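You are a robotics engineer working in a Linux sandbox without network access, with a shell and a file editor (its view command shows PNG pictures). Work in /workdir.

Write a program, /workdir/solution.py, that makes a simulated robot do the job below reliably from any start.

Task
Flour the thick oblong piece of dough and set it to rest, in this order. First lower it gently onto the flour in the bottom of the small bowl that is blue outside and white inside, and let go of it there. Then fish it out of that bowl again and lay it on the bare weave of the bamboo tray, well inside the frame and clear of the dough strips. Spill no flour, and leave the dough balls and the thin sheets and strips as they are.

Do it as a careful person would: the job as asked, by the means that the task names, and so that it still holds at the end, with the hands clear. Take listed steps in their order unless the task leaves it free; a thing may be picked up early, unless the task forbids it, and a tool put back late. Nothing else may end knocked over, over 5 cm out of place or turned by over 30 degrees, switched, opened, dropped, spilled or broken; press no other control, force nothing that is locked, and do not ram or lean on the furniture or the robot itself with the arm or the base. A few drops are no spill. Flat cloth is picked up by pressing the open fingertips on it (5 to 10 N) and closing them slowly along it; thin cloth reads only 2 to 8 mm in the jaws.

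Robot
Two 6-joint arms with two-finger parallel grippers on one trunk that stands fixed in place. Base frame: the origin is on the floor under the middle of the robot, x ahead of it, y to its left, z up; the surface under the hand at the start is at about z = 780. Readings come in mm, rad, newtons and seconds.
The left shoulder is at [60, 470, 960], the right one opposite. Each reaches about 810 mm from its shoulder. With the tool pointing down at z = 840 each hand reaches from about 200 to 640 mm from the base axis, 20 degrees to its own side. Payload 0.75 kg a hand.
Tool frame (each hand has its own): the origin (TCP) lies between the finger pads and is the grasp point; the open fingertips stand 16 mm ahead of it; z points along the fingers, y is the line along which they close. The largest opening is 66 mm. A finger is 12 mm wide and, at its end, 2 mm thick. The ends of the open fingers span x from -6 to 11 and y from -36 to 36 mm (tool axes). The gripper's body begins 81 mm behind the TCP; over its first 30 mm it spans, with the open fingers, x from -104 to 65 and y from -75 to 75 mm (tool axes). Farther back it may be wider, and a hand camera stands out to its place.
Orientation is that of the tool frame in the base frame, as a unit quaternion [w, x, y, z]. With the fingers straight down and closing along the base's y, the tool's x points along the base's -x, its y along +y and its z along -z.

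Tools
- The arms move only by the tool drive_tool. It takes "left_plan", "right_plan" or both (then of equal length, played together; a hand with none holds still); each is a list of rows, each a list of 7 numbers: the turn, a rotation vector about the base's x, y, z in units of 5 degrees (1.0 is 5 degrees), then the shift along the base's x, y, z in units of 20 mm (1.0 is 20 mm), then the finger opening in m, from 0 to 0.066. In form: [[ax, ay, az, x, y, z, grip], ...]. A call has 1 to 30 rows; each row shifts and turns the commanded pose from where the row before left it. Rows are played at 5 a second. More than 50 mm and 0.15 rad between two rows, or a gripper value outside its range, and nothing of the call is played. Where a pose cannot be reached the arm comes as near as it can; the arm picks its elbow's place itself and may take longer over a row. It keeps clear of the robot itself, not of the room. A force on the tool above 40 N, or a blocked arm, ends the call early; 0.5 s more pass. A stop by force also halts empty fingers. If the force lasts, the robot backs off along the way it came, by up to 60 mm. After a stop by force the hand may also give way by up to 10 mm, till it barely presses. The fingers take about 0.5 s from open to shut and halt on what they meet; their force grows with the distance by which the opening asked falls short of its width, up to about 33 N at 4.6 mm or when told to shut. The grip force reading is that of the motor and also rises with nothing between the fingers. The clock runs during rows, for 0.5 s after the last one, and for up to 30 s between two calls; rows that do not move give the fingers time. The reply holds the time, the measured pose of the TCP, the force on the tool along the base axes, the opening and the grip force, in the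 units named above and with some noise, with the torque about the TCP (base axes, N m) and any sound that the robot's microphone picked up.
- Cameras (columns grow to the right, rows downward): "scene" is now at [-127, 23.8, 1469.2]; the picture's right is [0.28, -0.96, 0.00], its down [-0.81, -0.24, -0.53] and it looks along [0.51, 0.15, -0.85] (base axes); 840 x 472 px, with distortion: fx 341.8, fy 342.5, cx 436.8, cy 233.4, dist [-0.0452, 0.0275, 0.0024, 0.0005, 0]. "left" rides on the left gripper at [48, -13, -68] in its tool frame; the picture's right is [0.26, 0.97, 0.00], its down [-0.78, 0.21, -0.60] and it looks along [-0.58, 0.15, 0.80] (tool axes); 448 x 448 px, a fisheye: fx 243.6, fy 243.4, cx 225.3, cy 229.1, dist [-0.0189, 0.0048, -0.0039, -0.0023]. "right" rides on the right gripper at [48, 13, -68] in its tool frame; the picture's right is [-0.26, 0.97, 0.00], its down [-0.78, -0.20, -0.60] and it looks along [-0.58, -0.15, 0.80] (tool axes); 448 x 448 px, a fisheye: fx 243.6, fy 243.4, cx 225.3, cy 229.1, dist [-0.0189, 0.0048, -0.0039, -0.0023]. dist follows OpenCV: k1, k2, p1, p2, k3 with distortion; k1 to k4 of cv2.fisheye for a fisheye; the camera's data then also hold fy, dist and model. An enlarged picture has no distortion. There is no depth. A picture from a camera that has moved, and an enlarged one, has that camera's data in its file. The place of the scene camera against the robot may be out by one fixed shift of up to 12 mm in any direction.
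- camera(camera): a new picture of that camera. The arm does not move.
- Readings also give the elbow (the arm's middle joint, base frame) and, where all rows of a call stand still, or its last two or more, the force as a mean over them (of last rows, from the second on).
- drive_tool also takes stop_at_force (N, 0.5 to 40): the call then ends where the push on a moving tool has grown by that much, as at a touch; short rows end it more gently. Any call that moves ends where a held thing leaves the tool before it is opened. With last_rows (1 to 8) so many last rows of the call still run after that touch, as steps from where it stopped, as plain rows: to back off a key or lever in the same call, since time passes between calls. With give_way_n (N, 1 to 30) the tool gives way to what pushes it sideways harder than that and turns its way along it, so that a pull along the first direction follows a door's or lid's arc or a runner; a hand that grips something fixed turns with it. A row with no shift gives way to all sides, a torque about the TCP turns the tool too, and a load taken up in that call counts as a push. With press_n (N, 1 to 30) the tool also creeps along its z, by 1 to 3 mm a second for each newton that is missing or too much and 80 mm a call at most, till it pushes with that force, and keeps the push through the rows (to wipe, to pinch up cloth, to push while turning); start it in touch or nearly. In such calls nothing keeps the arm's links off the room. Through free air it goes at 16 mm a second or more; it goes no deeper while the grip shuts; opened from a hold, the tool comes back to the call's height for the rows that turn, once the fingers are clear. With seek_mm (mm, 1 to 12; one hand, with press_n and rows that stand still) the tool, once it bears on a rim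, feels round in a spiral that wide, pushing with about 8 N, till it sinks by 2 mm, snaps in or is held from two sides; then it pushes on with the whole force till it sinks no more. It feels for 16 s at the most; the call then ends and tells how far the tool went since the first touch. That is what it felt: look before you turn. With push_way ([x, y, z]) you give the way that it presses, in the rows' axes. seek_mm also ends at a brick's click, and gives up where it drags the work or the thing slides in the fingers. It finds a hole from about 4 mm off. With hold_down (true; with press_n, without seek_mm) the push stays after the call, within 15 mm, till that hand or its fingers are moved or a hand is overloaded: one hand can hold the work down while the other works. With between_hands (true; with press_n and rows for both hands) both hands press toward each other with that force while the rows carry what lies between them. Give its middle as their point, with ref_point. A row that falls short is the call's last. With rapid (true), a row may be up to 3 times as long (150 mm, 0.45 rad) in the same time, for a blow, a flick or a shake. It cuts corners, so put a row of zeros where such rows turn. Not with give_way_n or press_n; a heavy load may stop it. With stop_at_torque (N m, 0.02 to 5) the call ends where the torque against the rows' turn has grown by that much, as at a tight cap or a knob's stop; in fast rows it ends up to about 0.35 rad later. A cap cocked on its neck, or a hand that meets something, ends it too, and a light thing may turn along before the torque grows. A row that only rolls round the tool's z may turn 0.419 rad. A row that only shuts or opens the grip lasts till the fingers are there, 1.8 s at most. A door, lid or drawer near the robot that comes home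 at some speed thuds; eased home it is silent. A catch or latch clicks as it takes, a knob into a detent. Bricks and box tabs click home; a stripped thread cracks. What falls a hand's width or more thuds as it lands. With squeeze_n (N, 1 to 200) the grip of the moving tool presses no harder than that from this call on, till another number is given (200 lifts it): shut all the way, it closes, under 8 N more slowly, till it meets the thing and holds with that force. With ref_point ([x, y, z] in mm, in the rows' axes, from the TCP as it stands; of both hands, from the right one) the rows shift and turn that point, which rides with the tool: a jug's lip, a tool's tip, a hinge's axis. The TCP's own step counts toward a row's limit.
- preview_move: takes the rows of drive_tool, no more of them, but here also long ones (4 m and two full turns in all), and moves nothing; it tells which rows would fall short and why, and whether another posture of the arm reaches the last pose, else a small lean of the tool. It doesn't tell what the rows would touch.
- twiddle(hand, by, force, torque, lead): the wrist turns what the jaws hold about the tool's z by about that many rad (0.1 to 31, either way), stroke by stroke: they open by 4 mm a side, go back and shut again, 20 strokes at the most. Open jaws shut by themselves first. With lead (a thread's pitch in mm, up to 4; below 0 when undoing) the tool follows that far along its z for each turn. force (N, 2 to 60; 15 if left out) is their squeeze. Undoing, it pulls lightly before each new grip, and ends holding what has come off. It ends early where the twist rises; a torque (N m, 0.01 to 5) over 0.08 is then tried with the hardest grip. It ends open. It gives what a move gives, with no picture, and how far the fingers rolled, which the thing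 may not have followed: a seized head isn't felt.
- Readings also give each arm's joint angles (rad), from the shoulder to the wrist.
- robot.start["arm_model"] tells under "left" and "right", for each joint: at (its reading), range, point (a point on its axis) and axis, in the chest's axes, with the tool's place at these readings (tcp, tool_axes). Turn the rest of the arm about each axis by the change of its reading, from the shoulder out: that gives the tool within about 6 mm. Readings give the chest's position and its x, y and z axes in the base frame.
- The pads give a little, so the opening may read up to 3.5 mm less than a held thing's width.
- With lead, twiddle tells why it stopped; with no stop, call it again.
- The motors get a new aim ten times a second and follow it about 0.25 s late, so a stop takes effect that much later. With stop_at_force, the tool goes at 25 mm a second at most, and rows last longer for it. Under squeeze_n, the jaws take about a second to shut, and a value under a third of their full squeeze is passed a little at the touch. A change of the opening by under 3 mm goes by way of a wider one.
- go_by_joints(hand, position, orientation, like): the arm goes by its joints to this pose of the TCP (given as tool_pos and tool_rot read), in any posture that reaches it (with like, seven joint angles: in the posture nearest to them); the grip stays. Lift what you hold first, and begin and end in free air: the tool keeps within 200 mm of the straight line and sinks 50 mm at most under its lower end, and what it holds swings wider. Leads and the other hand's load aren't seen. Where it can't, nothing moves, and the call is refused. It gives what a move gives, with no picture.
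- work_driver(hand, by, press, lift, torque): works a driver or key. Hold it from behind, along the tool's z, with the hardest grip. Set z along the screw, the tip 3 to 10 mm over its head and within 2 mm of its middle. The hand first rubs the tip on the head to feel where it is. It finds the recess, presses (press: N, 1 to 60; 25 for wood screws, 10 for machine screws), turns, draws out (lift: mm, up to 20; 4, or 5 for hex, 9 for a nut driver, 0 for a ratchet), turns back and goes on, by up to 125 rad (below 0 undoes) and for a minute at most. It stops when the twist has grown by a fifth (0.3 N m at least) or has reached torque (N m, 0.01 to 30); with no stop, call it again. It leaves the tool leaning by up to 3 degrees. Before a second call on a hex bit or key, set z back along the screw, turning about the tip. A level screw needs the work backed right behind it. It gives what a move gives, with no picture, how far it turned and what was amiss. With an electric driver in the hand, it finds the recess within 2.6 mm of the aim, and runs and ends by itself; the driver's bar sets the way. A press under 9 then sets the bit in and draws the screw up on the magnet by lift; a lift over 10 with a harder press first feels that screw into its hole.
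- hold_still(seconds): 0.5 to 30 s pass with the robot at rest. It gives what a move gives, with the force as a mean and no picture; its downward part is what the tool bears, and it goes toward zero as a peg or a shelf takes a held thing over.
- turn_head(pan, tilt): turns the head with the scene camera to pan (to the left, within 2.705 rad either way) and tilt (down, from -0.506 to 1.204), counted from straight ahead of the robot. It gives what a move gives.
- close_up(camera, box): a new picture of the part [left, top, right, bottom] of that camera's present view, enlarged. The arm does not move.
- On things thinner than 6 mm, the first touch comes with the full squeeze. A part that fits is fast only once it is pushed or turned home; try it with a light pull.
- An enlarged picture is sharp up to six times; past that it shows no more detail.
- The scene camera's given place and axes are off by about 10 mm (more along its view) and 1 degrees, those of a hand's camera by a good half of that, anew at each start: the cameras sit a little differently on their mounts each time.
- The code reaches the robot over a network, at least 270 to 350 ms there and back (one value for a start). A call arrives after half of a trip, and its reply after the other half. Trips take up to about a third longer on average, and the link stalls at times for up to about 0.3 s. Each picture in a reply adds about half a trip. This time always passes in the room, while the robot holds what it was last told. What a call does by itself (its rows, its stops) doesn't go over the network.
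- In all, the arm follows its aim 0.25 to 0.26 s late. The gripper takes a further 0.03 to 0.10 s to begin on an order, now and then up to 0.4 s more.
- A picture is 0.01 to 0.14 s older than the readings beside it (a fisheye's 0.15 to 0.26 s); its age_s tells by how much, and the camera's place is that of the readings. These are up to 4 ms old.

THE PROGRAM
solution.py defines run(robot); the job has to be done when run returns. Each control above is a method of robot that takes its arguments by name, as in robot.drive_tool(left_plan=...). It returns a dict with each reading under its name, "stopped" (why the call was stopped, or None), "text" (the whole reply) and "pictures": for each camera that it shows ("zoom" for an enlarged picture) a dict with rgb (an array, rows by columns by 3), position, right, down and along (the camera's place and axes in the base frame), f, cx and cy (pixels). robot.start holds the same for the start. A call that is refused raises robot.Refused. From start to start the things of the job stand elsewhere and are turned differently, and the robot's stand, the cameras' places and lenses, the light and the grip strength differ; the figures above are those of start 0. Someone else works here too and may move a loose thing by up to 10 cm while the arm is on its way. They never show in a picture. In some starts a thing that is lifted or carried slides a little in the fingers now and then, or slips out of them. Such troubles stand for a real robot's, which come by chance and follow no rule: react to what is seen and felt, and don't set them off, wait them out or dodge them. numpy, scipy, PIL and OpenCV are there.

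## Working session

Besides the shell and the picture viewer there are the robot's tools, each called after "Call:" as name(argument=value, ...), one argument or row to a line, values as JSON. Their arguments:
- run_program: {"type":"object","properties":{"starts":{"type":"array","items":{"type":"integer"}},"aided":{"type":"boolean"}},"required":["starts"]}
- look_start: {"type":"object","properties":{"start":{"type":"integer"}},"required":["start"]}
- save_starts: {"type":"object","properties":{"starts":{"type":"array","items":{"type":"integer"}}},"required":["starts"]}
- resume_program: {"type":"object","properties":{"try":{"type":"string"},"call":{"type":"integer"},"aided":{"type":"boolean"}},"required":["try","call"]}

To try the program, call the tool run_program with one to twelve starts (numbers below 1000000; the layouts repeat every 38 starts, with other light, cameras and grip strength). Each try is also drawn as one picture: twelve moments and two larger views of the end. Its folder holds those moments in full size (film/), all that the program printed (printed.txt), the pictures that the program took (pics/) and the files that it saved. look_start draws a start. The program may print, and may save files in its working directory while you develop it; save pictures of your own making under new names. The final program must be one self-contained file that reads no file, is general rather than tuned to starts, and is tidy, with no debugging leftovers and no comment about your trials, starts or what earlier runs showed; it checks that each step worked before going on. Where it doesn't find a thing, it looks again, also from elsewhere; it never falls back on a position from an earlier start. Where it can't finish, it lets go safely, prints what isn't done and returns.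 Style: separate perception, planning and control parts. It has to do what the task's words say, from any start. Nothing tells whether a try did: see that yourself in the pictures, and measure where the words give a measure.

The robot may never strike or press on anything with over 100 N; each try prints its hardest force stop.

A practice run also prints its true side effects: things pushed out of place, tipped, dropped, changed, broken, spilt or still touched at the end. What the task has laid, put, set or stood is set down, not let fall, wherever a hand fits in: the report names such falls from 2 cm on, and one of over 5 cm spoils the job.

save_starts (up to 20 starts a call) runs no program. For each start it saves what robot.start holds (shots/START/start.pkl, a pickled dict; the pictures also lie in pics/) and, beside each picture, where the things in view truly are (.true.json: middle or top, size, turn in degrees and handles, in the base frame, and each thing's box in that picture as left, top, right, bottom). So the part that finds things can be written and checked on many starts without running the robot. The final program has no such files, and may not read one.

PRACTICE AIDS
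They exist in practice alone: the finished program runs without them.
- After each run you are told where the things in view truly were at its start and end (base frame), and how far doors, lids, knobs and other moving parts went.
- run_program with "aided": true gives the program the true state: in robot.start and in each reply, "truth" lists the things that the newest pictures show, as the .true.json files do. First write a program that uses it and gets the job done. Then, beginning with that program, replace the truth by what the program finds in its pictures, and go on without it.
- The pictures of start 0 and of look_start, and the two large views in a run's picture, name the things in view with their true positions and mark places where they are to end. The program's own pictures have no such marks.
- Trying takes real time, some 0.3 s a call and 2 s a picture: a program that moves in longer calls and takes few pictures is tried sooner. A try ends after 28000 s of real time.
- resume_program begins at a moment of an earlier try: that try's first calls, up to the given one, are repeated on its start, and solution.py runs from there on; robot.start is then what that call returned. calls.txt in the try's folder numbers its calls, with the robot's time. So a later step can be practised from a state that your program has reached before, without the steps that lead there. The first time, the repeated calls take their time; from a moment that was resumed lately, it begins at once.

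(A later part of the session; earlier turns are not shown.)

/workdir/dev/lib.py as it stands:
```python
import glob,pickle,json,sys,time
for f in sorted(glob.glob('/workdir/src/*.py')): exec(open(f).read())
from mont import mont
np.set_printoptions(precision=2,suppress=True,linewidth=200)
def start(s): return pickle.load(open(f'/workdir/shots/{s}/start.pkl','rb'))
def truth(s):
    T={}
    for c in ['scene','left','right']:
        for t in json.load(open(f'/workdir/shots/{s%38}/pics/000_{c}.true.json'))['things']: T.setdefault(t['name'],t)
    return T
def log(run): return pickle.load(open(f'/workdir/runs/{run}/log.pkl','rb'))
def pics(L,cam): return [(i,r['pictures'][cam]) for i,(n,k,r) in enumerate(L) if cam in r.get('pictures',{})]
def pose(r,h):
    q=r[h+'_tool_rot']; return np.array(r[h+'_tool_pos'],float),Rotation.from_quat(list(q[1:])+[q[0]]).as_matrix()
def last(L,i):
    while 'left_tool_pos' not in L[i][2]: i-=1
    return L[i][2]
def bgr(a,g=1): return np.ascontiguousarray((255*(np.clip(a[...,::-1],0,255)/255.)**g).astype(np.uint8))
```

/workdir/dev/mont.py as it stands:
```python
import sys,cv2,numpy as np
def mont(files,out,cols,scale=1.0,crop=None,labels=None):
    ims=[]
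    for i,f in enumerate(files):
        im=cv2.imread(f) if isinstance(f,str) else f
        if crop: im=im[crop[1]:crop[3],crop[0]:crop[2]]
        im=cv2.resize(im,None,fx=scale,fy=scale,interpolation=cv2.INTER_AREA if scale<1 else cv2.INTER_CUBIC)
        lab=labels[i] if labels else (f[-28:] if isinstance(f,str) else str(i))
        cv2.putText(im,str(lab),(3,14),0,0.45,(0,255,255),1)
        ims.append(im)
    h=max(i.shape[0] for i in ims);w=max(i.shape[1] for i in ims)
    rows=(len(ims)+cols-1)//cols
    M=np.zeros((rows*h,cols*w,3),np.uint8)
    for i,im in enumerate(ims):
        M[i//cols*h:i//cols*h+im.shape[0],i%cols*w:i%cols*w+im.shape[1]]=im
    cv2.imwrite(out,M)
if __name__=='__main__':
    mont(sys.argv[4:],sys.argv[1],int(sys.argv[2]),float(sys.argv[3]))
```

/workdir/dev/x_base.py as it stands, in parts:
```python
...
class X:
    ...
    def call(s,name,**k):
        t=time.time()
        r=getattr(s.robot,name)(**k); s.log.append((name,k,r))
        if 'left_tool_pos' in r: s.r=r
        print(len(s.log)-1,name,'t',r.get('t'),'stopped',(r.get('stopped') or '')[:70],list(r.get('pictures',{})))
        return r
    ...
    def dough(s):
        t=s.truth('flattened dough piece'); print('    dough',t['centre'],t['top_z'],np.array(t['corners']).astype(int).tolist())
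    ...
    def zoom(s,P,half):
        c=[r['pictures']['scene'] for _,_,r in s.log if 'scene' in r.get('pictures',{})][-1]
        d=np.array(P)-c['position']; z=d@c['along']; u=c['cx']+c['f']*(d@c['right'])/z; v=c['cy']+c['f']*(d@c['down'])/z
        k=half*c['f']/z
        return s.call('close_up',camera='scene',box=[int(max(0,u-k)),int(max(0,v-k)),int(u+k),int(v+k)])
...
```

View /tmp/m.png

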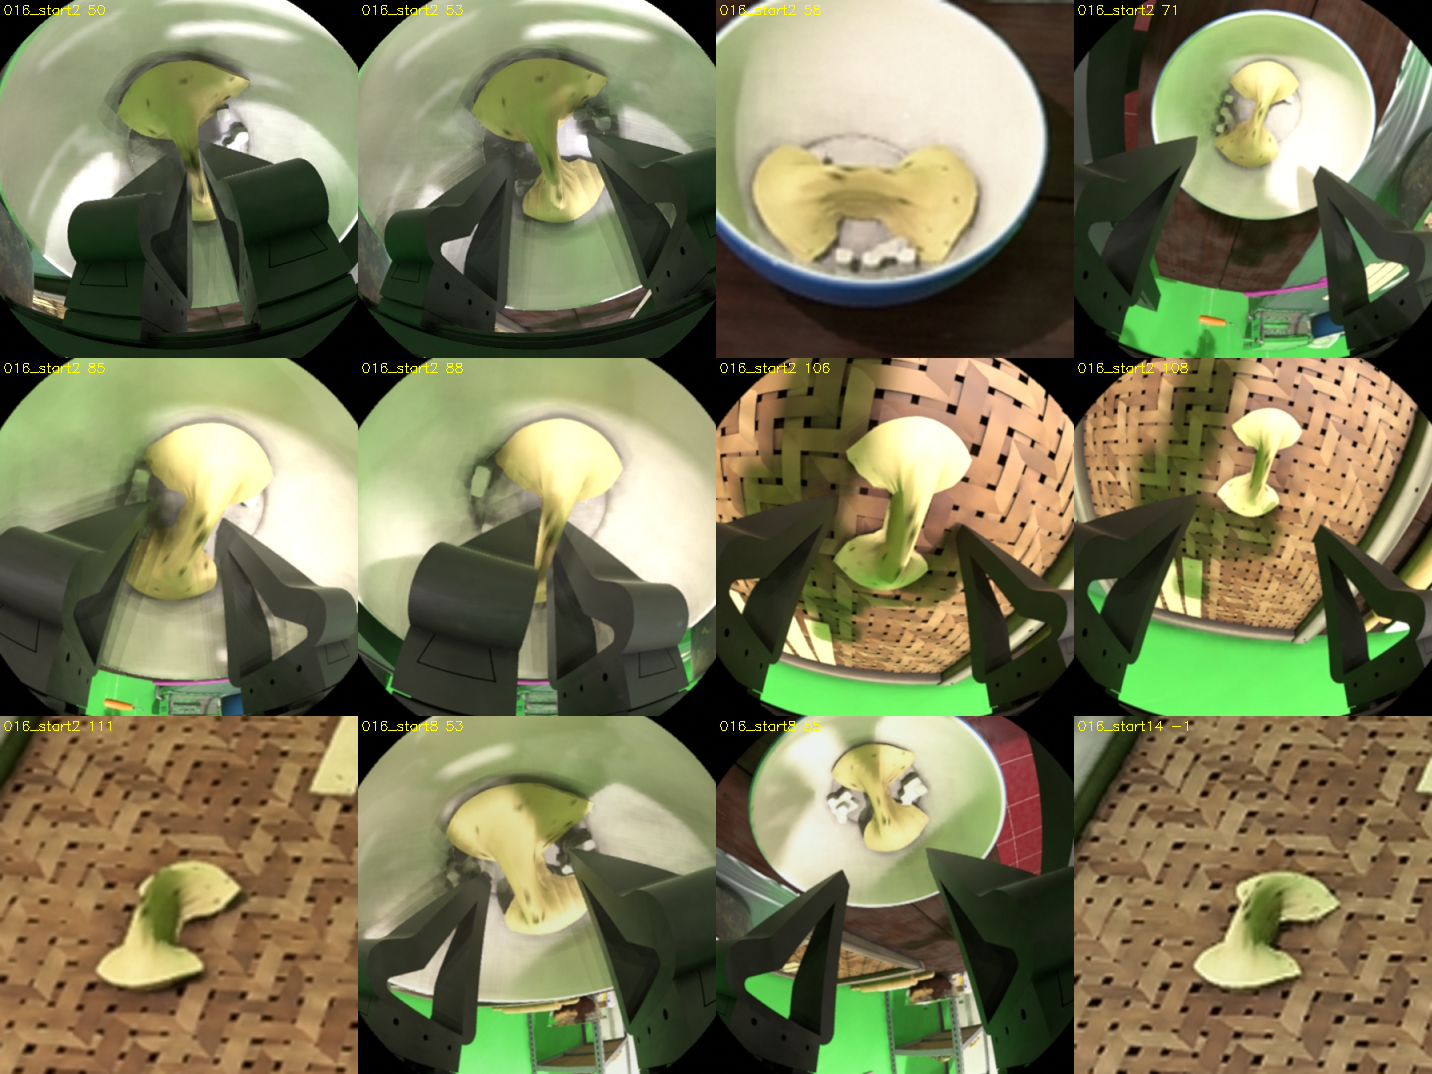

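```bash
cd /workdir && ls runs; for i in 2 3 4 5 6 7; do echo "--- x$i"; cat dev/x$i.py; done; cat dev/x_base.py
```

```text
003_start19
004_start2
005_start2
006_start2
007_start2
008_start2
009_start2
009_start9
010_start0
010_start14
010_start19
010_start2
010_start28
010_start8
011_start14
012_start2
012_start28
012_start8
013_start2
013_start28
013_start8
014_start8
015_start8
016_start14
016_start2
016_start8
--- x2
def main(x):
    d=np.array(x.truth('flattened dough piece')['centre']); b=np.array(x.truth('cereal bowl')['centre'])
    x.call('turn_head',pan=-0.3,tilt=0.85)
    x.go('left',[300,600,1050],DOWN)
    x.call('camera',camera='scene')
    R=RZ(90)@DOWN
    x.go('right',[d[0],d[1],900],R)
    x.zoom(d,60); x.zoom(b,80)
    x.call('camera',camera='right')
    x.go('right',[d[0],d[1],825],R,step=10)
    x.call('camera',camera='right')
    for g in (0.048,0.035,0.02):
        x.go('right',[d[0],d[1],785],R,step=5,g=0.066); x.dough()
        x.call('camera',camera='right')
        rows=[[0,0,0,0,0,0,float(v)] for v in np.arange(0.062,g-0.001,-0.004)]+[[0,0,0,0,0,0,g]]*0
        x.g['right']=rows[-1][-1]
        x.call('drive_tool',right_plan=rows); x.show('right'); x.dough()
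        x.call('camera',camera='right')
        x.go('right',[d[0],d[1],850],R,step=8); x.dough()
        x.call('camera',camera='right'); x.zoom(d+[0,0,40],60)
        x.call('hold_still',seconds=4); x.show('right'); x.dough()
        x.go('right',[d[0],d[1],790],R,step=8); x.dough()
        x.go('right',[d[0],d[1],790],R,g=0.066); x.dough()
        x.go('right',[d[0],d[1],860],R,step=10); x.dough()
        x.call('camera',camera='right'); x.zoom(d,60); x.dough()
--- x3
SQ=5.0;G=0.028
def main(x):
    d=np.array([427,-265,784.]);R=RZ(90)@DOWN
    x.cmd['right']=(np.array([427,-265,785.]),R)
    x.call('camera',camera='scene')
    x.go('right',[d[0],d[1],797],R)
    x.go('right',[d[0],d[1],797],R,g=G,squeeze_n=SQ); x.dough()
    x.call('hold_still',seconds=1); x.show('right'); x.dough()
    x.call('camera',camera='right')
    r=x.go('right',[d[0],d[1],850],R,step=8); x.dough()
    if r['stopped']: return
    x.call('camera',camera='right'); x.zoom(d+[0,0,40],60)
    for i in range(3):
        x.call('hold_still',seconds=3); x.show('right'); x.dough()
    r=x.go('right',[d[0],d[1],790],R,step=8); x.dough()
    if r['stopped']: return
    x.go('right',[d[0],d[1],795],R,g=0.066); x.dough()
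    x.go('right',[d[0],d[1],860],R,step=10); x.dough()
    x.call('camera',camera='right'); x.zoom(d,60); x.dough()
--- x4
def main(x):
    np.set_printoptions(precision=1)
    K={h:Kin(x.r,h) for h in('left','right')}
    goal={'left':(np.array([350,100,900.]),RZ(90)@DOWN),'right':(np.array([427,-265,900.]),RZ(-90)@DOWN)}
    qc={}
    for h in ('right','left'):
        p,R=goal[h]; q=Rot.from_matrix(R).as_quat()
        r=x.call('go_by_joints',hand=h,position=p.tolist(),orientation=[q[3],*q[:3]],like=x.r[h+'_joint angles']); x.cmd[h]=goal[h]; x.show(h)
        qc[h]=K[h].ik(p,R,np.array(x.r[h+'_joint angles'])[K[h].use])
    print(r['text'][-300:])
    for d in [0,0,10,20,30,40,50,50,40,30,20,10,0,-10,-20,-30,-40,-40,-40,-30,-20,-10,0,10,20,120,0,-120,0]:
        k={}
        for h in K:
            p,R,_=K[h].fk(qc[h]+np.array([1,1,-1,1,1,1])*d/1000)
            k[h+'_plan']=[[float(v) for v in r] for r in x.rows(h,p,R,n=1 if 0<abs(d)<100 else 4)]
        r=x.robot.drive_tool(**k)
        print(d,r['t'],*[(np.array(r[h+'_joint angles'])[K[h].use]-qc[h])*1000*np.array([1,1,-1,1,1,1])-d for h in K],r['right_force'])
--- x5
def lean_for(a,xy):
    D=np.linalg.norm(xy[:2]-a.kin.shoulder[:2]); return np.arcsin(max(0,D-594)/216)
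def main(x):
    np.set_printoptions(precision=1)
    d=np.array(x.truth('flattened dough piece')['centre']); b=np.array(x.truth('cereal bowl')['centre']); t=np.array(x.truth('bamboo tray')['centre'])
    L=Arm0(x,'left');Rr=Arm0(x,'right')
    x.call('turn_head',pan=0.1,tilt=0.85)
    L.go([300,600,1050],tool_axes(np.pi)); Rr.go([300,-520,1060],tool_axes(np.pi/2))
    x.call('camera',camera='scene')
    x.zoom(d,130);x.zoom(b,130);x.zoom(t,170); x.zoom([500,100,780],300)
    R=tool_axes(np.pi/2)
    Rr.tip([d[0]-50,d[1]-30,900],R); Rr.pic()
    for z in (880,840,810): Rr.tip([d[0],d[1],z],R,step=12); Rr.pic()
    Rr.tip([d[0],d[1],890],R,step=15); Rr.pic()
    for a in (Rr,L):
        b=np.array(x.truth('cereal bowl')['centre'])
        le=lean_for(a,b); h=bearing(b-a.kin.shoulder)+0.25
        R=tool_axes(h,le) if le>0 else tool_axes(np.pi/2); print('lean',np.degrees(le))
        u=direction(bearing(b-a.kin.shoulder))
        a.tip([*(b[:2]-70*u),910],R,step=25); a.pic()
        for z in (890,860): a.tip([b[0],b[1],z],R,step=12); a.pic()
        x.zoom([b[0],b[1],900],80)
        for g in (46,26): a.tip([b[0],b[1],860],R,gap=g); a.pic()
        a.tip([b[0],b[1],820],R,step=10); a.pic()
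        a.tip([b[0],b[1],900],R,step=12)
        if a is Rr: a.tip([330,-330,1000],R,gap=66)
    t=np.array(x.truth('bamboo tray')['centre'])
    L.tip([420,t[1]-40,900],tool_axes(np.pi/2),gap=66); L.pic()
    p=t+[-80,-20,0]; R=tool_axes(np.pi,-lean_for(L,p))
    for z in (890,830): L.tip([p[0],p[1],z],R,step=20); L.pic()
    L.tip([p[0],p[1],900],R)
    print('\n'*3000)
--- x6
def main(x):
    x.call('turn_head',pan=-0.4,tilt=0.6)
    x.go('left',[300,600,1050],DOWN)
    c=x.call('camera',camera='scene')['pictures']['scene']['position']
    P=np.array([380,-250,1080.]); los=(P-c)/np.linalg.norm(P-c)
    side=np.cross(UP,los); side/=np.linalg.norm(side); dn=np.cross(side,los); dn*=-np.sign(dn[2])
    z=(side*0.8+dn*0.6)
    for k in range(4):
        w=np.cross(z,los)
        xx=[los,w,-w,-los][k]
        R=np.array([xx,np.cross(z,xx),z]).T; q=Rot.from_matrix(R).as_quat(); p=P+40*z
        try: x.call('go_by_joints',hand='right',position=p.tolist(),orientation=[q[3],*q[:3]],like=x.r['right_joint angles'])
        except Exception as e: print(e); continue
        x.cmd['right']=(p,R); x.show('right'); x.zoom(P,110)
    x.call('turn_head',pan=2.0,tilt=0.0)
    print('\n'*3000)
--- x7

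def main(x):
    def d(rows,**k):
        r=x.call('drive_tool',right_plan=[[0,0,0,a/20,b/20,c/20,g/1000] for a,b,c,g in rows],**k); print(r['right_tool_pos'],r['right_force'],r['right_finger_gap'],r['right_finger_force'])
    def pic(z): x.call('camera',camera='right'); x.zoom([465,-200,z],55); x.dough()
    x.call('camera',camera='scene')
    G=0
    d([(0,0,0,float(g)) for g in np.linspace(62,30,9)]); d([(0,0,0,0)],squeeze_n=SQ); d([(0,0,0,0)]*3); pic(795)
    d([(0,0,4,G)]); d([(0,0,4,G)]); d([(0,0,4,G)]);
    d([(0,0,8,G)]*6); pic(830)
    d([(-20,20,0,G)]*3+[(20,-20,0,G)]*3); x.call('hold_still',seconds=8); d([(0,0,0,0)]); pic(830)
    d([(0,0,-10,G)]*5+[(0,0,-5,G)]*2); d([(0,0,0,g) for g in(25,32,40,50,60)],squeeze_n=200); d([(0,0,12,60)]*6); pic(790)
    print('\n'*3000)
import numpy as np, pickle, time
from scipy.spatial.transform import Rotation as Rot
np.set_printoptions(precision=2,suppress=True,linewidth=200)
DOWN=np.diag([-1.,1,-1])
def RZ(a): return Rot.from_rotvec([0,0,np.radians(a)]).as_matrix()
def pose(r,h):
    q=r[h+'_tool_rot']; return np.array(r[h+'_tool_pos'],float),Rot.from_quat(list(q[1:])+[q[0]]).as_matrix()
class X:
    def __init__(s,robot):
        s.robot=robot; s.r=robot.start; s.log=[('start',{},s.r)]
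        s.cmd={h:pose(s.r,h) for h in('left','right')}; s.g={'left':.066,'right':.066}
    def call(s,name,**k):
        t=time.time()
        r=getattr(s.robot,name)(**k); s.log.append((name,k,r))
        if 'left_tool_pos' in r: s.r=r
        print(len(s.log)-1,name,'t',r.get('t'),'stopped',(r.get('stopped') or '')[:70],list(r.get('pictures',{})))
        return r
    def show(s,h):
        p,R=pose(s.r,h); cp,cR=s.cmd[h]
        print('   ',h,'p',p,'err',p-cp,'rot',np.degrees(Rot.from_matrix(R@cR.T).as_rotvec()),'F',s.r[h+'_force'],'gap',s.r[h+'_finger_gap'],s.r[h+'_finger_force'],s.r[h+'_joint angles'])
    def rows(s,h,p,R,step=35,hold=0,g=None,n=None):
        cp,cR=s.cmd[h]; d=np.array(p,float)-cp; w=Rot.from_matrix(R@cR.T).as_rotvec()
        if g is not None: s.g[h]=g
        n=n or int(max(1,np.ceil(np.linalg.norm(d)/step),np.ceil(np.linalg.norm(w)/0.13)))
        s.cmd[h]=(np.array(p,float),R)
        return [[*(np.degrees(w)/5/n),*(d/20/n),s.g[h]]]*n+[[0,0,0,0,0,0,s.g[h]]]*hold
    def go(s,h,p,R,step=35,hold=0,g=None,**k):
        rows=[[float(v) for v in r] for r in s.rows(h,p,R,step,hold,g)]
        r=s.call('drive_tool',**{h+'_plan':rows},**k); s.show(h); return r
    def truth(s,name):
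        for _,_,r in s.log[::-1]:
            for t in (r.get('truth') or []):
                if isinstance(t,dict) and t.get('name')==name: return t
    def dough(s):
        t=s.truth('flattened dough piece'); print('    dough',t['centre'],t['top_z'],np.array(t['corners']).astype(int).tolist())
    def save(s): pickle.dump(s.log,open('log.pkl','wb'))
    def zoom(s,P,half):
        c=[r['pictures']['scene'] for _,_,r in s.log if 'scene' in r.get('pictures',{})][-1]
        d=np.array(P)-c['position']; z=d@c['along']; u=c['cx']+c['f']*(d@c['right'])/z; v=c['cy']+c['f']*(d@c['down'])/z
        k=half*c['f']/z
        return s.call('close_up',camera='scene',box=[int(max(0,u-k)),int(max(0,v-k)),int(u+k),int(v+k)])
def run(robot):
    x=X(robot)
    try: main(x)
    finally: x.save()
```

```bash
cd /workdir && grep -v '^$' runs/016_start2/printed.txt | cut -c1-170 | head -150
```

```text
      TRUE flattened dough piece [427.0, -265.0, 784.0] 789.0
      TRUE cereal bowl [328.0, -4.0, 814.0] 
      TRUE bamboo tray [730.0, 373.0, 796.0] 
[1] t3 l [ 300.3  558.1 1042.4] err [ 0.3 -1.9  2.2] rot [-1.1  0.5 -0.3] hd 180 lean 1 F [-10.  -4.  -6.] gap 66.1 0.1
[2] t6 r [ 298.8 -561.5 1042.1] err [-1.2 -1.5  1.9] rot [1.6 0.7 0.2] hd -180 lean 2 F [-9.  5. -6.] gap 66.1 0.0
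[4] pic ['scene']
[5] pic ['zoom']
    plan_grasp [ 412.  -248.1] yaw 90 w 64.0 mid [ 412.5 -242.1] area 4700
[6] t13 r [271.7 -20.8 925.1] err [-0.3  0.4 -7.9] rot [-0.6 -0.4 -0.1] hd -119 lean 1 F [ -9. -20.  -6.] gap 44.0 0.1
[7] pic ['right']
    see_rim [312.7 -10.1] n 85 r 67.8
[8] t15 r [313.9 -54.5 895.7] err [-1.5  2.7  2.7] rot [ 0.4  0.1 -0.2] hd -119 lean 0 F [12. 20. -0.] gap 21.6 0.0
[9] pic ['right']
    see_rim [321.8  -9. ] n 64 r 67.7
[10] t18 r [300.6 -51.2 871.4] err [ 0.4 -2.8 -2.6] rot [-0.1 -0.2  0.3] hd -118 lean 0 F [3. 4. 7.] gap 66.0 0.0
[11] pic ['right']
    see_rim [317.8 -11.6] n 64 r 66.7
[12] t19 r [309.5 -24.8 869.6] err [-1.1 -0.1 -0.4] rot [-0.1  0.1 -0.2] hd -119 lean 0 F [-10. -18.  -2.] gap 36.1 0.2
[13] pic ['right']
    see_rim [318.1  -8.1] n 74 r 66.1
    see_rim [322.   -9.5] n 86 r 72.2
    see_rim [329.8  -5.3] n 59 r 73.2
    see_rim [327.1  -6.5] n 59 r 72.9
    see_rim [327.   -5.9] n 71 r 72.8
    fit_hand_error [-3.1 -0.4  7. ] 1.2 misfit 0.39 mount [  0.2  -6.7 -11.   -0.3   0.1  -0.5]
    see_rim [326.9  -4. ] n 86 r 74.1
    see_rim [326.8  -3.7] n 58 r 74.1
    see_rim [327.4  -4.3] n 76 r 73.9
    see_rim [327.5  -3.9] n 71 r 74.1
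    fit_hand_error [-3.2 -0.4  7. ] 1.1 misfit 0.38 mount [  0.2  -6.7 -11.   -0.3   0.1  -0.5]
[14] t23 r [308.  -21.3 895.2] err [-1.5  3.5  1.2] rot [ 0.2 -0.   0. ] hd -112 lean 3 F [-2. -3. -9.] gap 36.1 0.0
[15] t26 r [ 415.3 -241.   907.4] err [2.8 1.1 3.4] rot [ 1.2  1.1 -0.1] hd -90 lean 2 F [16. 10. -1.] gap 66.4 0.0
[16] pic ['right']
    plan_grasp [ 420.8 -263.1] yaw 90 w 61.6 mid [ 420.7 -263.1] area 4601
[17] t28 r [ 418.5 -265.3  872.5] err [-2.3 -2.1 -1.5] rot [-0.4  0.4  0.1] hd -90 lean 1 F [3. 2. 6.] gap 66.4 0.0
[18] pic ['right']
    plan_grasp [ 421.5 -262.6] yaw 90 w 61.4 mid [ 421.4 -262.6] area 4555
[19] t31 r [ 420.2 -263.6  830.2] err [-1.3 -1.   0.2] rot [ 0.1  0.1 -0.2] hd -90 lean 0 F [4. 3. 7.] gap 66.4 0.0
[20] pic ['right']
    plan_grasp [ 422.  -264.7] yaw 86 w 61.0 mid [ 422.2 -262.7] area 4591
[21] t33 r [ 419.2 -263.7  807.6] err [-2.8  0.9 -2.4] rot [-0.   0.5  0. ] hd -94 lean 0 F [ 1. -0.  5.] gap 66.4 0.1
[22] pic ['right']
    plan_grasp [ 422.8 -262.3] yaw 86 w 61.7 mid [ 423.  -262.3] area 4642
[23] t35 r [ 425.7 -262.   798.4] err [2.9 0.3 3.4] rot [ 0.2 -0.2 -0.1] hd -94 lean 0 F [-12.  -8.   4.] gap 66.4 0.1
[24] pic ['right']
[25] t37 r [ 425.7 -259.6  813.8] err [2.7 2.8 3.8] rot [ 0.4 -0.9  0.2] hd -94 lean 1 F [ 1.  0. -9.] gap 66.4 0.1
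[26] t38 r [ 422.9 -260.8  793. ] err [-0.   1.6 -2. ] rot [ 0.3 -0.1 -0.1] hd -94 lean 0 F [1. 1. 5.] gap 66.4 0.0
[27] pic ['right']
[28] t40 sink [10.] [ 422.7 -261.1  783.1] F [3. 2. 6.] gap 66.4 0.0
[29] t42 sink [2.] [ 423.  -261.   782.1] F [2. 1. 8.] gap 65.8 0.1
[30] t42 sink [2.] [ 423.2 -261.   782. ] F [ 0.  1. 11.] gap 65.4 0.0
[31] t44 sink [-1.9] [ 423.2 -261.1  782. ] F [-1. -0. 10.] gap 65.4 0.0
[32] pic ['right']
   STOP stopped in row 11 (right hand): the held thing left the tool; the commanded pose is now th
      TRUE flattened dough piece [424.0, -266.0, 789.0] 806.0
[34] t48 grip [] [ 424.9 -262.   781.9] F [-1.  0. -0.] gap 7.8 4.2
[35] pic ['right']
      TRUE flattened dough piece [423.0, -266.0, 825.0] 845.0
[36] t51 r [ 423.3 -261.8  819.6] err [ 0.3  0.5 -2.4] rot [-0.2 -0.1  0.2] hd -94 lean 0 F [-2. -2. -9.] gap 7.5 3.8
[37] pic ['right']
    yaw_for 90
      TRUE flattened dough piece [425.0, -266.0, 880.0] 900.0
[38] t53 r [ 424.5 -261.   875.2] err [1.2 0.8 1.2] rot [0.2 0.  0.3] hd -94 lean 0 F [ -2.  -2. -10.] gap 7.4 3.2
    detour [ 367.3 -227.1]
      TRUE flattened dough piece [365.0, -228.0, 880.0] 904.0
[39] t56 r [ 366.3 -225.7  875.9] err [-1.   1.4  1.9] rot [-1.5 -0.6 -0.1] hd -142 lean 2 F [14.  9. -3.] gap 4.1 7.1
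      TRUE flattened dough piece [323.0, 3.0, 866.0] 891.0
[40] t59 r [321.5   5.4 862.9] err [ -0.8  -2.9 -11.1] rot [-1.1  0.1 -0.2] hd -90 lean 1 F [-13. -23.  -3.] gap 4.0 6.5
[41] pic ['right']
    see_rim [326.5  -3.7] n 64 r 74.9
      TRUE flattened dough piece [330.0, -4.0, 871.0] 896.0
[42] t61 r [328.4  -1.7 868.1] err [ 1.9  2.  -1.9] rot [-0.1 -0.1  0.1] hd -90 lean 0 F [15. 26.  0.] gap 4.0 7.1
[43] pic ['right']
    see_rim [326.5  -3.2] n 63 r 75.1
      TRUE flattened dough piece [328.0, -8.0, 862.0] 887.0
[44] t62 r [326.5  -5.1 858.8] err [-0.  -2.   0.8] rot [-0.1 -0.1  0.1] hd -90 lean 0 F [15. 25. -0.] gap 4.1 7.1
[45] pic ['right']
    see_rim [326.2  -3.6] n 64 r 74.9
      TRUE flattened dough piece [327.0, -7.0, 836.0] 861.0
[46] t65 r [326.   -4.8 832.9] err [-0.2 -1.2  4.9] rot [ 0.7 -0.2 -0.1] hd -90 lean 1 F [3. 5. 6.] gap 4.1 6.8
      TRUE flattened dough piece [326.0, -7.0, 811.0] 835.0
[47] t67 r [324.9  -4.8 806.7] err [-1.3 -1.2  0.7] rot [ 0.2 -0.1  0.3] hd -90 lean 0 F [4. 5. 5.] gap 4.1 6.5
[48] pic ['right']
      TRUE flattened dough piece [326.0, -8.0, 800.0] 821.0
[49] t69 r [324.4  -6.1 791.7] err [-1.8 -2.4 -0.3] rot [-0.6 -0.1  0.2] hd -90 lean 1 F [ -6. -12.   6.] gap 4.1 6.5
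[50] pic ['right']
      TRUE flattened dough piece [326.0, -8.0, 802.0] 823.0
[51] t72 let_go [42.] [324.2  -4.8 789.6] F [-12. -21.   3.] gap 42.1 0.2
[53] pic ['right']
[54] t78 r [325.6  -5.4 871.8] err [ 1.2 -0.7 -2.2] rot [-0.7 -0.1  0.2] hd -90 lean 1 F [-2. -3. -9.] gap 42.4 0.0
[55] pic ['right']
[56] t79 r [325.7  -6.1 907.6] err [ 0.1 -0.7 -0.4] rot [-0.   0.   0.1] hd -89 lean 1 F [-2. -4. -9.] gap 42.4 0.2
[57] t84 r [ 303.4 -557.9 1049. ] err [3.4 2.1 8.8] rot [-1.3 -0.5  0. ] hd -180 lean 1 F [-10.   4.  -9.] gap 42.4 0.0
[58] pic ['zoom']
    plan_grasp [325.   -5.9] yaw 94 w 26.8 mid [322.3  -8.1] area 3680
    tray_site Site(place=array([650.3, 408. ]), z=789.0, in_bowl=False)
[59] t89 l [326.8  55.2 931.3] err [-1.1  0.6 -1.7] rot [-0.2 -1.   0.2] hd 119 lean 1 F [-11.  18.  -5.] gap 43.7 0.1
[60] pic ['left']
    see_rim [324.2 -15.9] n 81 r 74.7
[61] t91 l [283.9   7.1 893.4] err [1.1 0.4 0.4] rot [ 0.1 -0.3  0.2] hd 119 lean 0 F [-10.  19.  -2.] gap 21.9 0.1
[62] pic ['left']
    see_rim [323.9 -11.7] n 61 r 73.4
[63] t93 l [300.8  29.  872.6] err [-1.   1.5 -1.4] rot [ 0.   0.3 -0.3] hd 119 lean 0 F [ 11. -22.  -2.] gap 65.6 0.1
[64] pic ['left']
    see_rim [321.1 -15.2] n 52 r 76.4
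[65] t95 l [314.3  -1.2 869.6] err [ 0.5  0.8 -0.4] rot [-0.2 -0.   0.2] hd 119 lean 0 F [-12.  23.  -2.] gap 35.8 0.0
[66] pic ['left']
    see_rim [325.3 -11.7] n 70 r 73.5
    see_rim [324.7 -18.5] n 79 r 75.5
    see_rim [324.5 -13.9] n 58 r 74.7
    see_rim [322.  -17.8] n 58 r 78.1
    see_rim [325.4 -14. ] n 70 r 74.9
    fit_hand_error [ 4.   1.6 -1.3] -1.4 misfit 0.55 mount [-0.8 -3.2 -1.9 -0.5 -0.1 -0.4]
    see_rim [326.6 -10.3] n 84 r 73.4
    see_rim [326.3 -10.8] n 68 r 74.2
    see_rim [326.6 -11.1] n 79 r 74.0
    see_rim [326.8 -10.5] n 76 r 73.9
    fit_hand_error [ 3.9  1.5 -1.2] -1.5 misfit 0.39 mount [-0.8 -3.2 -1.9 -0.5 -0.1 -0.4]
[67] t98 l [314.9  -2.7 890.8] err [ 0.6 -1.5 -3.2] rot [ 0.5 -0.1 -0. ] hd 118 lean 5 F [-1.  1. -9.] gap 35.8 0.0
[68] t100 l [324.3  -7.6 912.4] err [-1.9 -3.9  8.4] rot [-1.   1.1  0.1] hd 94 lean 2 F [-5.  6. -7.] gap 65.6 0.1
[69] pic ['left']
    plan_grasp [320.3 -18.1] yaw 90 w 19.9 mid [319.6 -30.1] area 2813
[70] t102 l [320.7 -17.7 872.2] err [ 0.4  0.3 -1.8] rot [ 0.2 -0.2  0.2] hd 90 lean 0 F [ 3. -5.  7.] gap 65.6 0.0
[71] pic ['left']
    plan_grasp [321.3 -18.9] yaw 86 w 23.7 mid [318.6 -30.8] area 2713
[72] t104 l [319.  -17.6 836.7] err [-2.3  1.4 -3.3] rot [ 0.1  0.8 -0.1] hd 86 lean 1 F [ 3. -8.  5.] gap 37.6 0.1
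[73] pic ['left']
    plan_grasp [320.3 -22.8] yaw 96 w 31.4 mid [320.6 -34.8] area 2672
[74] t106 l [321.3 -23.8 821.8] err [ 1.  -1.   3.8] rot [-0.  -0.5 -0. ] hd 96 lean 1 F [-11.  20.   2.] gap 37.6 0.1
[75] pic ['left']
    plan_grasp [317.8 -19.9] yaw 96 w 25.8 mid [321.3 -31.6] area 2346
[76] t108 l [314.2 -18.9 799.6] err [-3.6  1.  -5.4] rot [-0.1  0.5 -0.2] hd 96 lean 0 F [  5. -10.   3.] gap 37.6 0.2
[77] t110 l [319.6 -23.8 826.8] err [ 1.8 -3.9  6.8] rot [-0.5 -0.  -0.1] hd 96 lean 1 F [ 10. -20.  -4.] gap 37.6 0.1
[78] t112 l [319.  -17.1 804. ] err [ 1.2  2.8 -1. ] rot [ 0.3  0.2 -0.1] hd 96 lean 0 F [-5.  6.  4.] gap 37.6 0.0
[79] t113 sink [11.] [319.7 -18.  794.9] F [ 2. -6.  6.] gap 37.6 0.2
[80] t114 sink [2.] [319.3 -17.4 791. ] F [-0.  0.  5.] gap 37.6 0.0
[81] t115 sink [2.] [319.7 -17.7 789.4] F [ 2. -3.  4.] gap 37.6 0.1
[82] t116 sink [2.] [319.8 -17.8 788.6] F [ 1. -1.  8.] gap 37.6 0.0
[83] t117 sink [2.] [319.9 -17.9 788.5] F [ 0.  1. 11.] gap 37.2 0.1
[84] t118 sink [-2.1] [320.  -17.9 788.5] F [  6. -10.  11.] gap 37.5 0.1
[85] pic ['left']
      TRUE cereal bowl [324.0, -4.0, 814.0] 
      TRUE flattened dough piece [328.0, -8.0, 802.0] 824.0
[87] t122 grip [] [324.5 -16.8 788.5] F [-4. 12.  8.] gap 4.0 8.8
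[88] pic ['left']
      TRUE flattened dough piece [318.0, -12.0, 839.0] 864.0
[89] t125 l [313.1 -21.3 826.9] err [-4.7 -1.4 -5.1] rot [0.3 1.1 0.3] hd 96 lean 1 F [-0.  1. -9.] gap 2.7 7.0
[90] pic ['left']
    yaw_for 175
      TRUE flattened dough piece [318.0, -14.0, 886.0] 911.0
```

```bash
cd /workdir && cat > dev/x8.py <<'E'

def main(x):
    def d(rows,**k):
        r=x.call('drive_tool',right_plan=[[0,0,0,a/20,b/20,c/20,g/1000] for a,b,c,g in rows],**k); print(r['right_tool_pos'],r['right_force'],r['right_finger_gap'],r['right_finger_force']); return r
    def pic(z): x.call('camera',camera='right'); x.zoom([420,-255,z],60); x.dough()
    x.call('camera',camera='scene')
    d([(0,0,6,66)]); d([(0,0,0,G0)]*2); d([(0,0,-4,G0)]*2)
    for i in range(NS): d([(0,0,-2,G0)])
    pic(790)
    for k in range(3):
        g=x.r['right_finger_gap']
        if g<16: break
        d([(0,0,0,float(g)) for g in np.arange(g-3,12,-3)],squeeze_n=25)
    d([(0,0,0,0)]*2,squeeze_n=SQ); pic(795)
    G=0
    d([(0,0,4,G)]*3);
    d([(0,0,8,G)]*6); pic(830)
    d([(-20,20,0,G)]*3+[(20,-20,0,G)]*3); x.call('hold_still',seconds=8); d([(0,0,0,0)]); pic(830)
    d([(0,0,-10,G)]*4+[(0,0,-5,G)]*3); d([(0,0,0,g) for g in(10,15,20,25,32,40)],squeeze_n=200); d([(0,0,12,40)]*6); pic(790)
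    print('\n'*3000)
E
(cat dev/x_base.py; echo "G0=32;NS=6;SQ=3"; cat dev/x8.py) > solution.py; head -32 runs/016_start2/calls.txt | tail -8 | cut -c1-150
```

```text
25 36.7 s drive_tool
26 38.4 s drive_tool
27 38.8 s camera
28 40.4 s drive_tool
29 41.5 s drive_tool
30 42.5 s drive_tool
31 43.5 s drive_tool
32 43.9 s camera
```

Call:
resume_program(
  try="016_start2",
  call=26,
  aided=true,
)

```text
start 2: the program ran to its end; ended at 111 s after 31 calls; force stops 0; side effects: dough piece is still touched; picture: runs/017_start2/film.png
truly, at the start (base frame, mm): flattened dough piece middle [427.0, -265.0, 784.0]; cereal bowl middle [328.0, -4.0, 814.0], turned -60.0 degrees; bamboo tray middle [730.0, 373.0, 796.0], turned -90.0 degrees; floury dough bowl middle [608.0, 8.0, 827.0], turned -90.0 degrees; dough lump middle [616.0, 24.0, 827.0]
truly, at the end (base frame, mm): flattened dough piece middle [425.0, -267.0, 844.0]; cereal bowl middle [328.0, -4.0, 814.0], turned -60.0 degrees; bamboo tray middle [730.0, 373.0, 796.0], turned -90.0 degrees; purple spatula middle [522.0, -346.0, 784.0], turned -151.0 degrees; dough sheet middle [676.0, -335.0, 782.0]; pasta machine crank middle [503.0, -545.0, 871.0], turned to -0.0 degrees (shut 0.0, open 360.0); floury dough bowl middle [608.0, 8.0, 827.0], turned -90.0 degrees; dough sheet middle [740.0, -335.0, 782.0]; dough lump middle [616.0, 24.0, 827.0]; plain roller middle [566.0, -598.0, 880.0], turned to -0.0 degrees (shut 0.0, open 360.0); dough sheet middle [804.0, -326.0, 782.0]; thickness dial middle [668.0, -586.0, 880.0], turned to 45.0 degrees (shut 0.0, open 270.0); right wide noodle roller middle [562.0, -666.0, 887.0], turned to 0.0 degrees (shut 0.0, open 360.0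)
truly, parts that move: pasta machine crank turns from 0 (shut) to 360 (open) degrees: -0 at the start, -0 to -0 on the way, -0 at the end; plain roller turns from 0 (shut) to 360 (open) degrees: -0 at the start, -0 to -0 on the way, -0 at the end; thickness dial turns from 0 (shut) to 270 (open) degrees: 45 at the start, 45 to 45 on the way, 45 at the end; right wide noodle roller turns from 0 (shut) to 360 (open) degrees: 0 at the start, 0 to 0 on the way, 0 at the end
```

```bash
cd /workdir && grep -v '^$' runs/017_start2/printed.txt | cut -c1-150; cd dev; python - <<'E'
from lib import *
L=log('017_start2')
ix=[i for i,(n,k,r) in enumerate(L) if i>1 and r.get('pictures')]
mont([cv2.resize(bgr(list(L[i][2]['pictures'].values())[0]['rgb'],0.8),(448,448)) for i in ix],'/tmp/m.png',5,0.6,labels=[str(i) for i in ix]);print('ok')
E
```

```text
1 camera t None stopped  ['scene']
2 drive_tool t 40.0 stopped  []
[420.7, -262.8, 807.1] [-1.1, -0.2, -1.9] 66.1 0.0
3 drive_tool t 41.4 stopped  []
[420.6, -262.9, 807.1] [-0.6, 1.6, -2.2] 32.0 0.2
4 drive_tool t 42.7 stopped  []
[422.6, -262.4, 806.1] [0.6, 1.7, 5.1] 32.0 0.0
5 drive_tool t 43.7 stopped  []
[423.1, -262.4, 804.5] [2.5, 2.5, 6.3] 32.0 0.1
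6 drive_tool t 44.8 stopped  []
[423.4, -262.6, 803.3] [2.9, 1.6, 6.5] 32.0 0.1
7 drive_tool t 45.8 stopped  []
[423.8, -262.2, 801.9] [0.9, 1.3, 8.6] 32.0 0.0
8 drive_tool t 46.8 stopped  []
[424.5, -262.1, 801.0] [1.9, 0.8, 9.9] 32.0 0.2
9 drive_tool t 47.9 stopped  []
[424.8, -262.0, 799.9] [-1.9, -0.6, 11.9] 32.0 0.1
10 drive_tool t 48.9 stopped  []
[425.5, -261.4, 799.0] [0.6, 0.0, 14.2] 32.0 0.0
11 camera t None stopped  ['right']
12 close_up t None stopped  ['zoom']
    dough [427.0, -264.0, 784.0] 790.0 [[450, -229, 788], [401, -231, 783], [402, -300, 783], [446, -302, 788]]
13 drive_tool t 52.3 stopped stopped in row 6 (right hand): the held thing left the tool; the comma []
[426.2, -261.4, 798.5] [-1.7, -0.5, 1.5] 17.1 0.0
14 drive_tool t 53.9 stopped  []
[426.5, -261.3, 798.8] [-1.0, -0.3, 1.2] 13.4 0.0
15 drive_tool t 56.4 stopped  []
[426.7, -261.1, 799.1] [0.3, 1.6, 1.2] 0.4 30.1
16 camera t None stopped  ['right']
17 close_up t None stopped  ['zoom']
    dough [428.0, -265.0, 785.0] 807.0 [[450, -227, 786], [406, -225, 783], [403, -305, 783], [451, -302, 788]]
18 drive_tool t 58.9 stopped  []
[422.7, -263.3, 799.8] [0.8, 1.3, -7.4] 0.0 26.2
19 drive_tool t 60.9 stopped  []
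[421.5, -263.2, 846.0] [-2.6, -1.8, -9.1] 0.0 26.2
20 camera t None stopped  ['right']
21 close_up t None stopped  ['zoom']
    dough [424.0, -268.0, 829.0] 855.0 [[447, -232, 827], [404, -227, 825], [397, -306, 825], [446, -305, 824]]
22 drive_tool t 64.0 stopped  []
[424.8, -260.4, 861.4] [-14.0, -7.8, -0.5] 0.0 26.7
23 hold_still t 72.8 stopped  []
24 drive_tool t 73.8 stopped  []
[427.0, -260.5, 862.4] [-6.7, -2.2, 1.1] 0.0 26.1
25 camera t None stopped  ['right']
26 close_up t None stopped  ['zoom']
    dough [430.0, -265.0, 844.0] 871.0 [[453, -229, 843], [410, -224, 840], [403, -302, 837], [452, -301, 837]]
27 drive_tool t 77.1 stopped  []
[428.5, -260.0, 810.2] [3.6, 2.3, 5.8] 0.0 25.9
28 drive_tool t 107.9 stopped  []
[427.0, -260.6, 806.5] [-5.0, -2.7, 1.2] 0.2 0.1
29 drive_tool t 110.0 stopped  []
[422.6, -262.2, 862.2] [-2.9, -0.9, -9.7] 0.2 0.1
30 camera t None stopped  ['right']
31 close_up t None stopped  ['zoom']
    dough [425.0, -267.0, 844.0] 873.0 [[449, -232, 840], [404, -228, 841], [398, -305, 838], [447, -304, 839]]
ok
```

View /tmp/m.png

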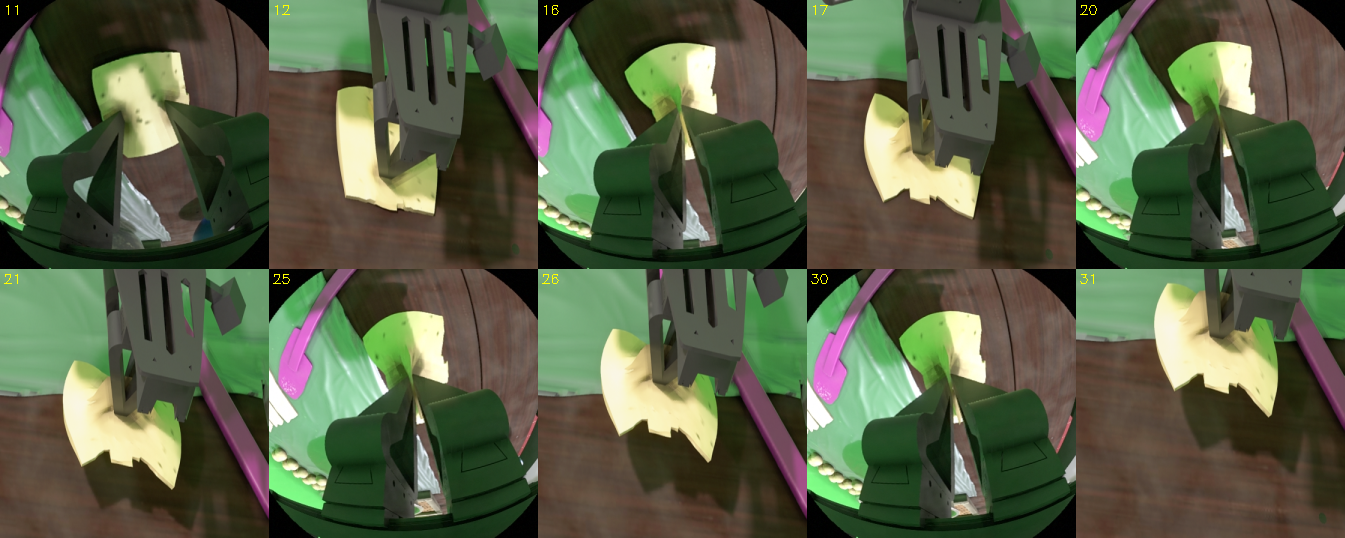

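```bash
cd /workdir/dev; python - <<'E'
from lib import *
L=log('017_start2')
for i in (15,27,28,29):
    print(i,L[i][1]); print('\n'.join(l[:400] for l in L[i][2]['text'].split('\n') if not l.startswith(('left','chest','head','truth'))))
E
tail -8 ../runs/017_start2/calls.txt
```

```text
15 {'right_plan': [[0, 0, 0, 0.0, 0.0, 0.0, 0.0], [0, 0, 0, 0.0, 0.0, 0.0, 0.0]], 'squeeze_n': 3}
t: 56.4
right_tool_pos: [426.7, -261.1, 799.1]
right_tool_rot: [0.012, -0.634, 0.773, 0.028]
right_force: [0.3, 1.6, 1.2]
right_mean force: [-0.13, 0.27, 1.6]
right_ft_torque: [-0.12, -0.01, 0.03]
right_finger_gap: 0.4
right_finger_force: 30.1
right_joint angles: [0.49, 0.49, 0.0, 1.801, 0.079, 0.84, -0.937]
right_elbow: [228.2, -378.8, 1196.1]
right joints allow a turn about the tool's z of: [4.014, -2.094]
27 {'right_plan': [[0, 0, 0, 0.0, 0.0, -0.5, 0.0], [0, 0, 0, 0.0, 0.0, -0.5, 0.0], [0, 0, 0, 0.0, 0.0, -0.5, 0.0], [0, 0, 0, 0.0, 0.0, -0.5, 0.0], [0, 0, 0, 0.0, 0.0, -0.25, 0.0], [0, 0, 0, 0.0, 0.0, -0.25, 0.0], [0, 0, 0, 0.0, 0.0, -0.25, 0.0]]}
t: 77.1
right_tool_pos: [428.5, -260.0, 810.2]
right_tool_rot: [0.018, -0.634, 0.773, 0.026]
right_force: [3.6, 2.3, 5.8]
right_ft_torque: [-0.28, 0.4, 0.11]
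right_finger_gap: 0.0
right_finger_force: 25.9
right_joint angles: [0.49, 0.468, 0.0, 1.796, 0.077, 0.857, -0.934]
right_elbow: [227.1, -380.7, 1202.7]
right joints allow a turn about the tool's z of: [4.014, -2.094]
28 {'right_plan': [[0, 0, 0, 0.0, 0.0, 0.0, 0.01], [0, 0, 0, 0.0, 0.0, 0.0, 0.015], [0, 0, 0, 0.0, 0.0, 0.0, 0.02], [0, 0, 0, 0.0, 0.0, 0.0, 0.025], [0, 0, 0, 0.0, 0.0, 0.0, 0.032], [0, 0, 0, 0.0, 0.0, 0.0, 0.04]], 'squeeze_n': 200}
t: 107.9
right_tool_pos: [427.0, -260.6, 806.5]
right_tool_rot: [0.014, -0.633, 0.773, 0.027]
right_force: [-5.0, -2.7, 1.2]
right_mean force: [-1.93, -1.06, 3.05]
right_ft_torque: [0.05, -0.26, 0.03]
right_finger_gap: 0.2
right_finger_force: 0.1
right_joint angles: [0.492, 0.475, 0.0, 1.799, 0.077, 0.853, -0.932]
right_elbow: [225.9, -381.3, 1198.5]
right joints allow a turn about the tool's z of: [4.014, -2.094]
29 {'right_plan': [[0, 0, 0, 0.0, 0.0, 0.6, 0.04], [0, 0, 0, 0.0, 0.0, 0.6, 0.04], [0, 0, 0, 0.0, 0.0, 0.6, 0.04], [0, 0, 0, 0.0, 0.0, 0.6, 0.04], [0, 0, 0, 0.0, 0.0, 0.6, 0.04], [0, 0, 0, 0.0, 0.0, 0.6, 0.04]]}
t: 110.0
right_tool_pos: [422.6, -262.2, 862.2]
right_tool_rot: [-0.002, -0.635, 0.772, 0.032]
right_force: [-2.9, -0.9, -9.7]
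right_ft_torque: [0.26, -0.43, -0.05]
right_finger_gap: 0.2
right_finger_force: 0.1
right_joint angles: [0.49, 0.374, 0.0, 1.744, 0.07, 1.042, -0.922]
right_elbow: [206.5, -395.5, 1218.3]
right joints allow a turn about the tool's z of: [3.84, -2.094]
50 73.8 s drive_tool
51 74.2 s camera
52 74.7 s close_up
53 77.1 s drive_tool
54 107.9 s drive_tool
55 110.0 s drive_tool
56 110.3 s camera
57 110.8 s close_up
```

```bash
cd /workdir && sed -i 's/d(\[(0,0,0,0)\]\*2,squeeze_n=SQ)/d([(0,0,0,2.5)]*2,squeeze_n=SQ)/; s/    G=0$/    G=2.5/; s/d(\[(0,0,0,0)\]); pic(830)/d([(0,0,0,G)])/' dev/x8.py && (cat dev/x_base.py; echo "G0=32;NS=6;SQ=3"; cat dev/x8.py) > solution.py; tail -8 solution.py
```

```text
        d([(0,0,0,float(g)) for g in np.arange(g-3,12,-3)],squeeze_n=25)
    d([(0,0,0,2.5)]*2,squeeze_n=SQ); pic(795)
    G=2.5
    d([(0,0,4,G)]*3);
    d([(0,0,8,G)]*6); pic(830)
    d([(-20,20,0,G)]*3+[(20,-20,0,G)]*3); x.call('hold_still',seconds=8); d([(0,0,0,G)])
    d([(0,0,-10,G)]*4+[(0,0,-5,G)]*3); d([(0,0,0,g) for g in(10,15,20,25,32,40)],squeeze_n=200); d([(0,0,12,40)]*6); pic(790)
    print('\n'*3000)
```

Call:
resume_program(
  try="016_start2",
  call=26,
  aided=true,
)

```text
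start 2: the program ran to its end; ended at 80 s after 28 calls; force stops 0; side effects: none; picture: runs/018_start2/film.png
truly, at the start (base frame, mm): flattened dough piece middle [427.0, -265.0, 784.0]; cereal bowl middle [328.0, -4.0, 814.0], turned -60.0 degrees; bamboo tray middle [730.0, 373.0, 796.0], turned -90.0 degrees; floury dough bowl middle [608.0, 8.0, 827.0], turned -90.0 degrees; dough lump middle [616.0, 24.0, 827.0]
truly, at the end (base frame, mm): flattened dough piece middle [422.0, -269.0, 784.0]; cereal bowl middle [328.0, -4.0, 814.0], turned -60.0 degrees; bamboo tray middle [730.0, 373.0, 796.0], turned -90.0 degrees; purple spatula middle [522.0, -346.0, 784.0], turned -151.0 degrees; dough sheet middle [676.0, -335.0, 782.0]; pasta machine crank middle [503.0, -545.0, 871.0], turned to -0.0 degrees (shut 0.0, open 360.0); floury dough bowl middle [608.0, 8.0, 827.0], turned -90.0 degrees; dough sheet middle [740.0, -335.0, 782.0]; dough lump middle [616.0, 24.0, 827.0]; plain roller middle [566.0, -598.0, 880.0], turned to -0.0 degrees (shut 0.0, open 360.0); dough sheet middle [804.0, -326.0, 782.0]; thickness dial middle [668.0, -586.0, 880.0], turned to 45.0 degrees (shut 0.0, open 270.0)
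truly, parts that move: pasta machine crank turns from 0 (shut) to 360 (open) degrees: -0 at the start, -0 to -0 on the way, -0 at the end; plain roller turns from 0 (shut) to 360 (open) degrees: -0 at the start, -0 to -0 on the way, -0 at the end; thickness dial turns from 0 (shut) to 270 (open) degrees: 45 at the start, 45 to 45 on the way, 45 at the end
```

```bash
cd /workdir && grep -v '^$' runs/018_start2/printed.txt | cut -c1-150 | tail -32 | grep -v 'camera\|close_up'
```

```text
[425.4, -261.5, 798.9] [0.6, 0.0, 14.2] 32.0 0.0
    dough [427.0, -264.0, 784.0] 790.0 [[450, -229, 788], [401, -231, 783], [402, -300, 783], [446, -303, 788]]
13 drive_tool t 52.4 stopped  []
[426.2, -261.5, 798.4] [-0.8, -0.5, 11.7] 13.5 2.6
14 drive_tool t 53.6 stopped  []
[426.1, -261.4, 798.2] [2.2, 2.4, 10.9] 12.5 1.6
    dough [428.0, -265.0, 784.0] 794.0 [[451, -228, 788], [406, -226, 783], [402, -302, 783], [448, -303, 788]]
17 drive_tool t 56.1 stopped  []
[421.9, -263.5, 798.1] [-1.1, -0.4, -0.8] 10.0 2.2
18 drive_tool t 58.3 stopped stopped in row 6 (right hand): the held thing left the tool; the comma []
[418.5, -264.6, 834.7] [1.4, 0.9, 4.8] 3.7 4.5
    dough [421.0, -269.0, 813.0] 836.0 [[444, -304, 806], [445, -234, 811], [397, -232, 808], [396, -305, 804]]
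21 drive_tool t 61.4 stopped  []
[411.5, -264.6, 829.4] [-12.5, -6.4, -0.5] 3.7 4.6
22 hold_still t 70.2 stopped  []
23 drive_tool t 71.2 stopped  []
[413.9, -264.3, 830.4] [-5.3, -2.6, 0.4] 3.7 4.3
24 drive_tool t 73.5 stopped  []
[422.1, -260.4, 797.2] [-6.0, -1.7, 29.9] 3.8 6.2
25 drive_tool t 76.7 stopped  []
[423.5, -259.2, 796.6] [-3.6, -1.0, 31.2] 37.5 0.0
26 drive_tool t 78.8 stopped  []
[411.4, -266.5, 833.5] [-3.3, -1.7, -9.2] 39.6 0.1
    dough [422.0, -269.0, 784.0] 795.0 [[447, -230, 788], [402, -227, 783], [393, -306, 782], [442, -312, 788]]
```

```bash
cd /workdir/dev; cat > allp.py <<'E'
from lib import *
ims=[];lab=[]
for r in sys.argv[3:]:
    L=log(r)
    for i,(n,k,x) in enumerate(L):
        if i>1 and x.get('pictures'): ims.append(cv2.resize(bgr(list(x['pictures'].values())[0]['rgb'],0.8),(448,448))); lab.append(f'{r} {i}')
mont(ims,'/tmp/m.png',int(sys.argv[1]),float(sys.argv[2]),labels=lab);print('ok')
E
python allp.py 4 0.55 018_start2
```

```text
ok
```

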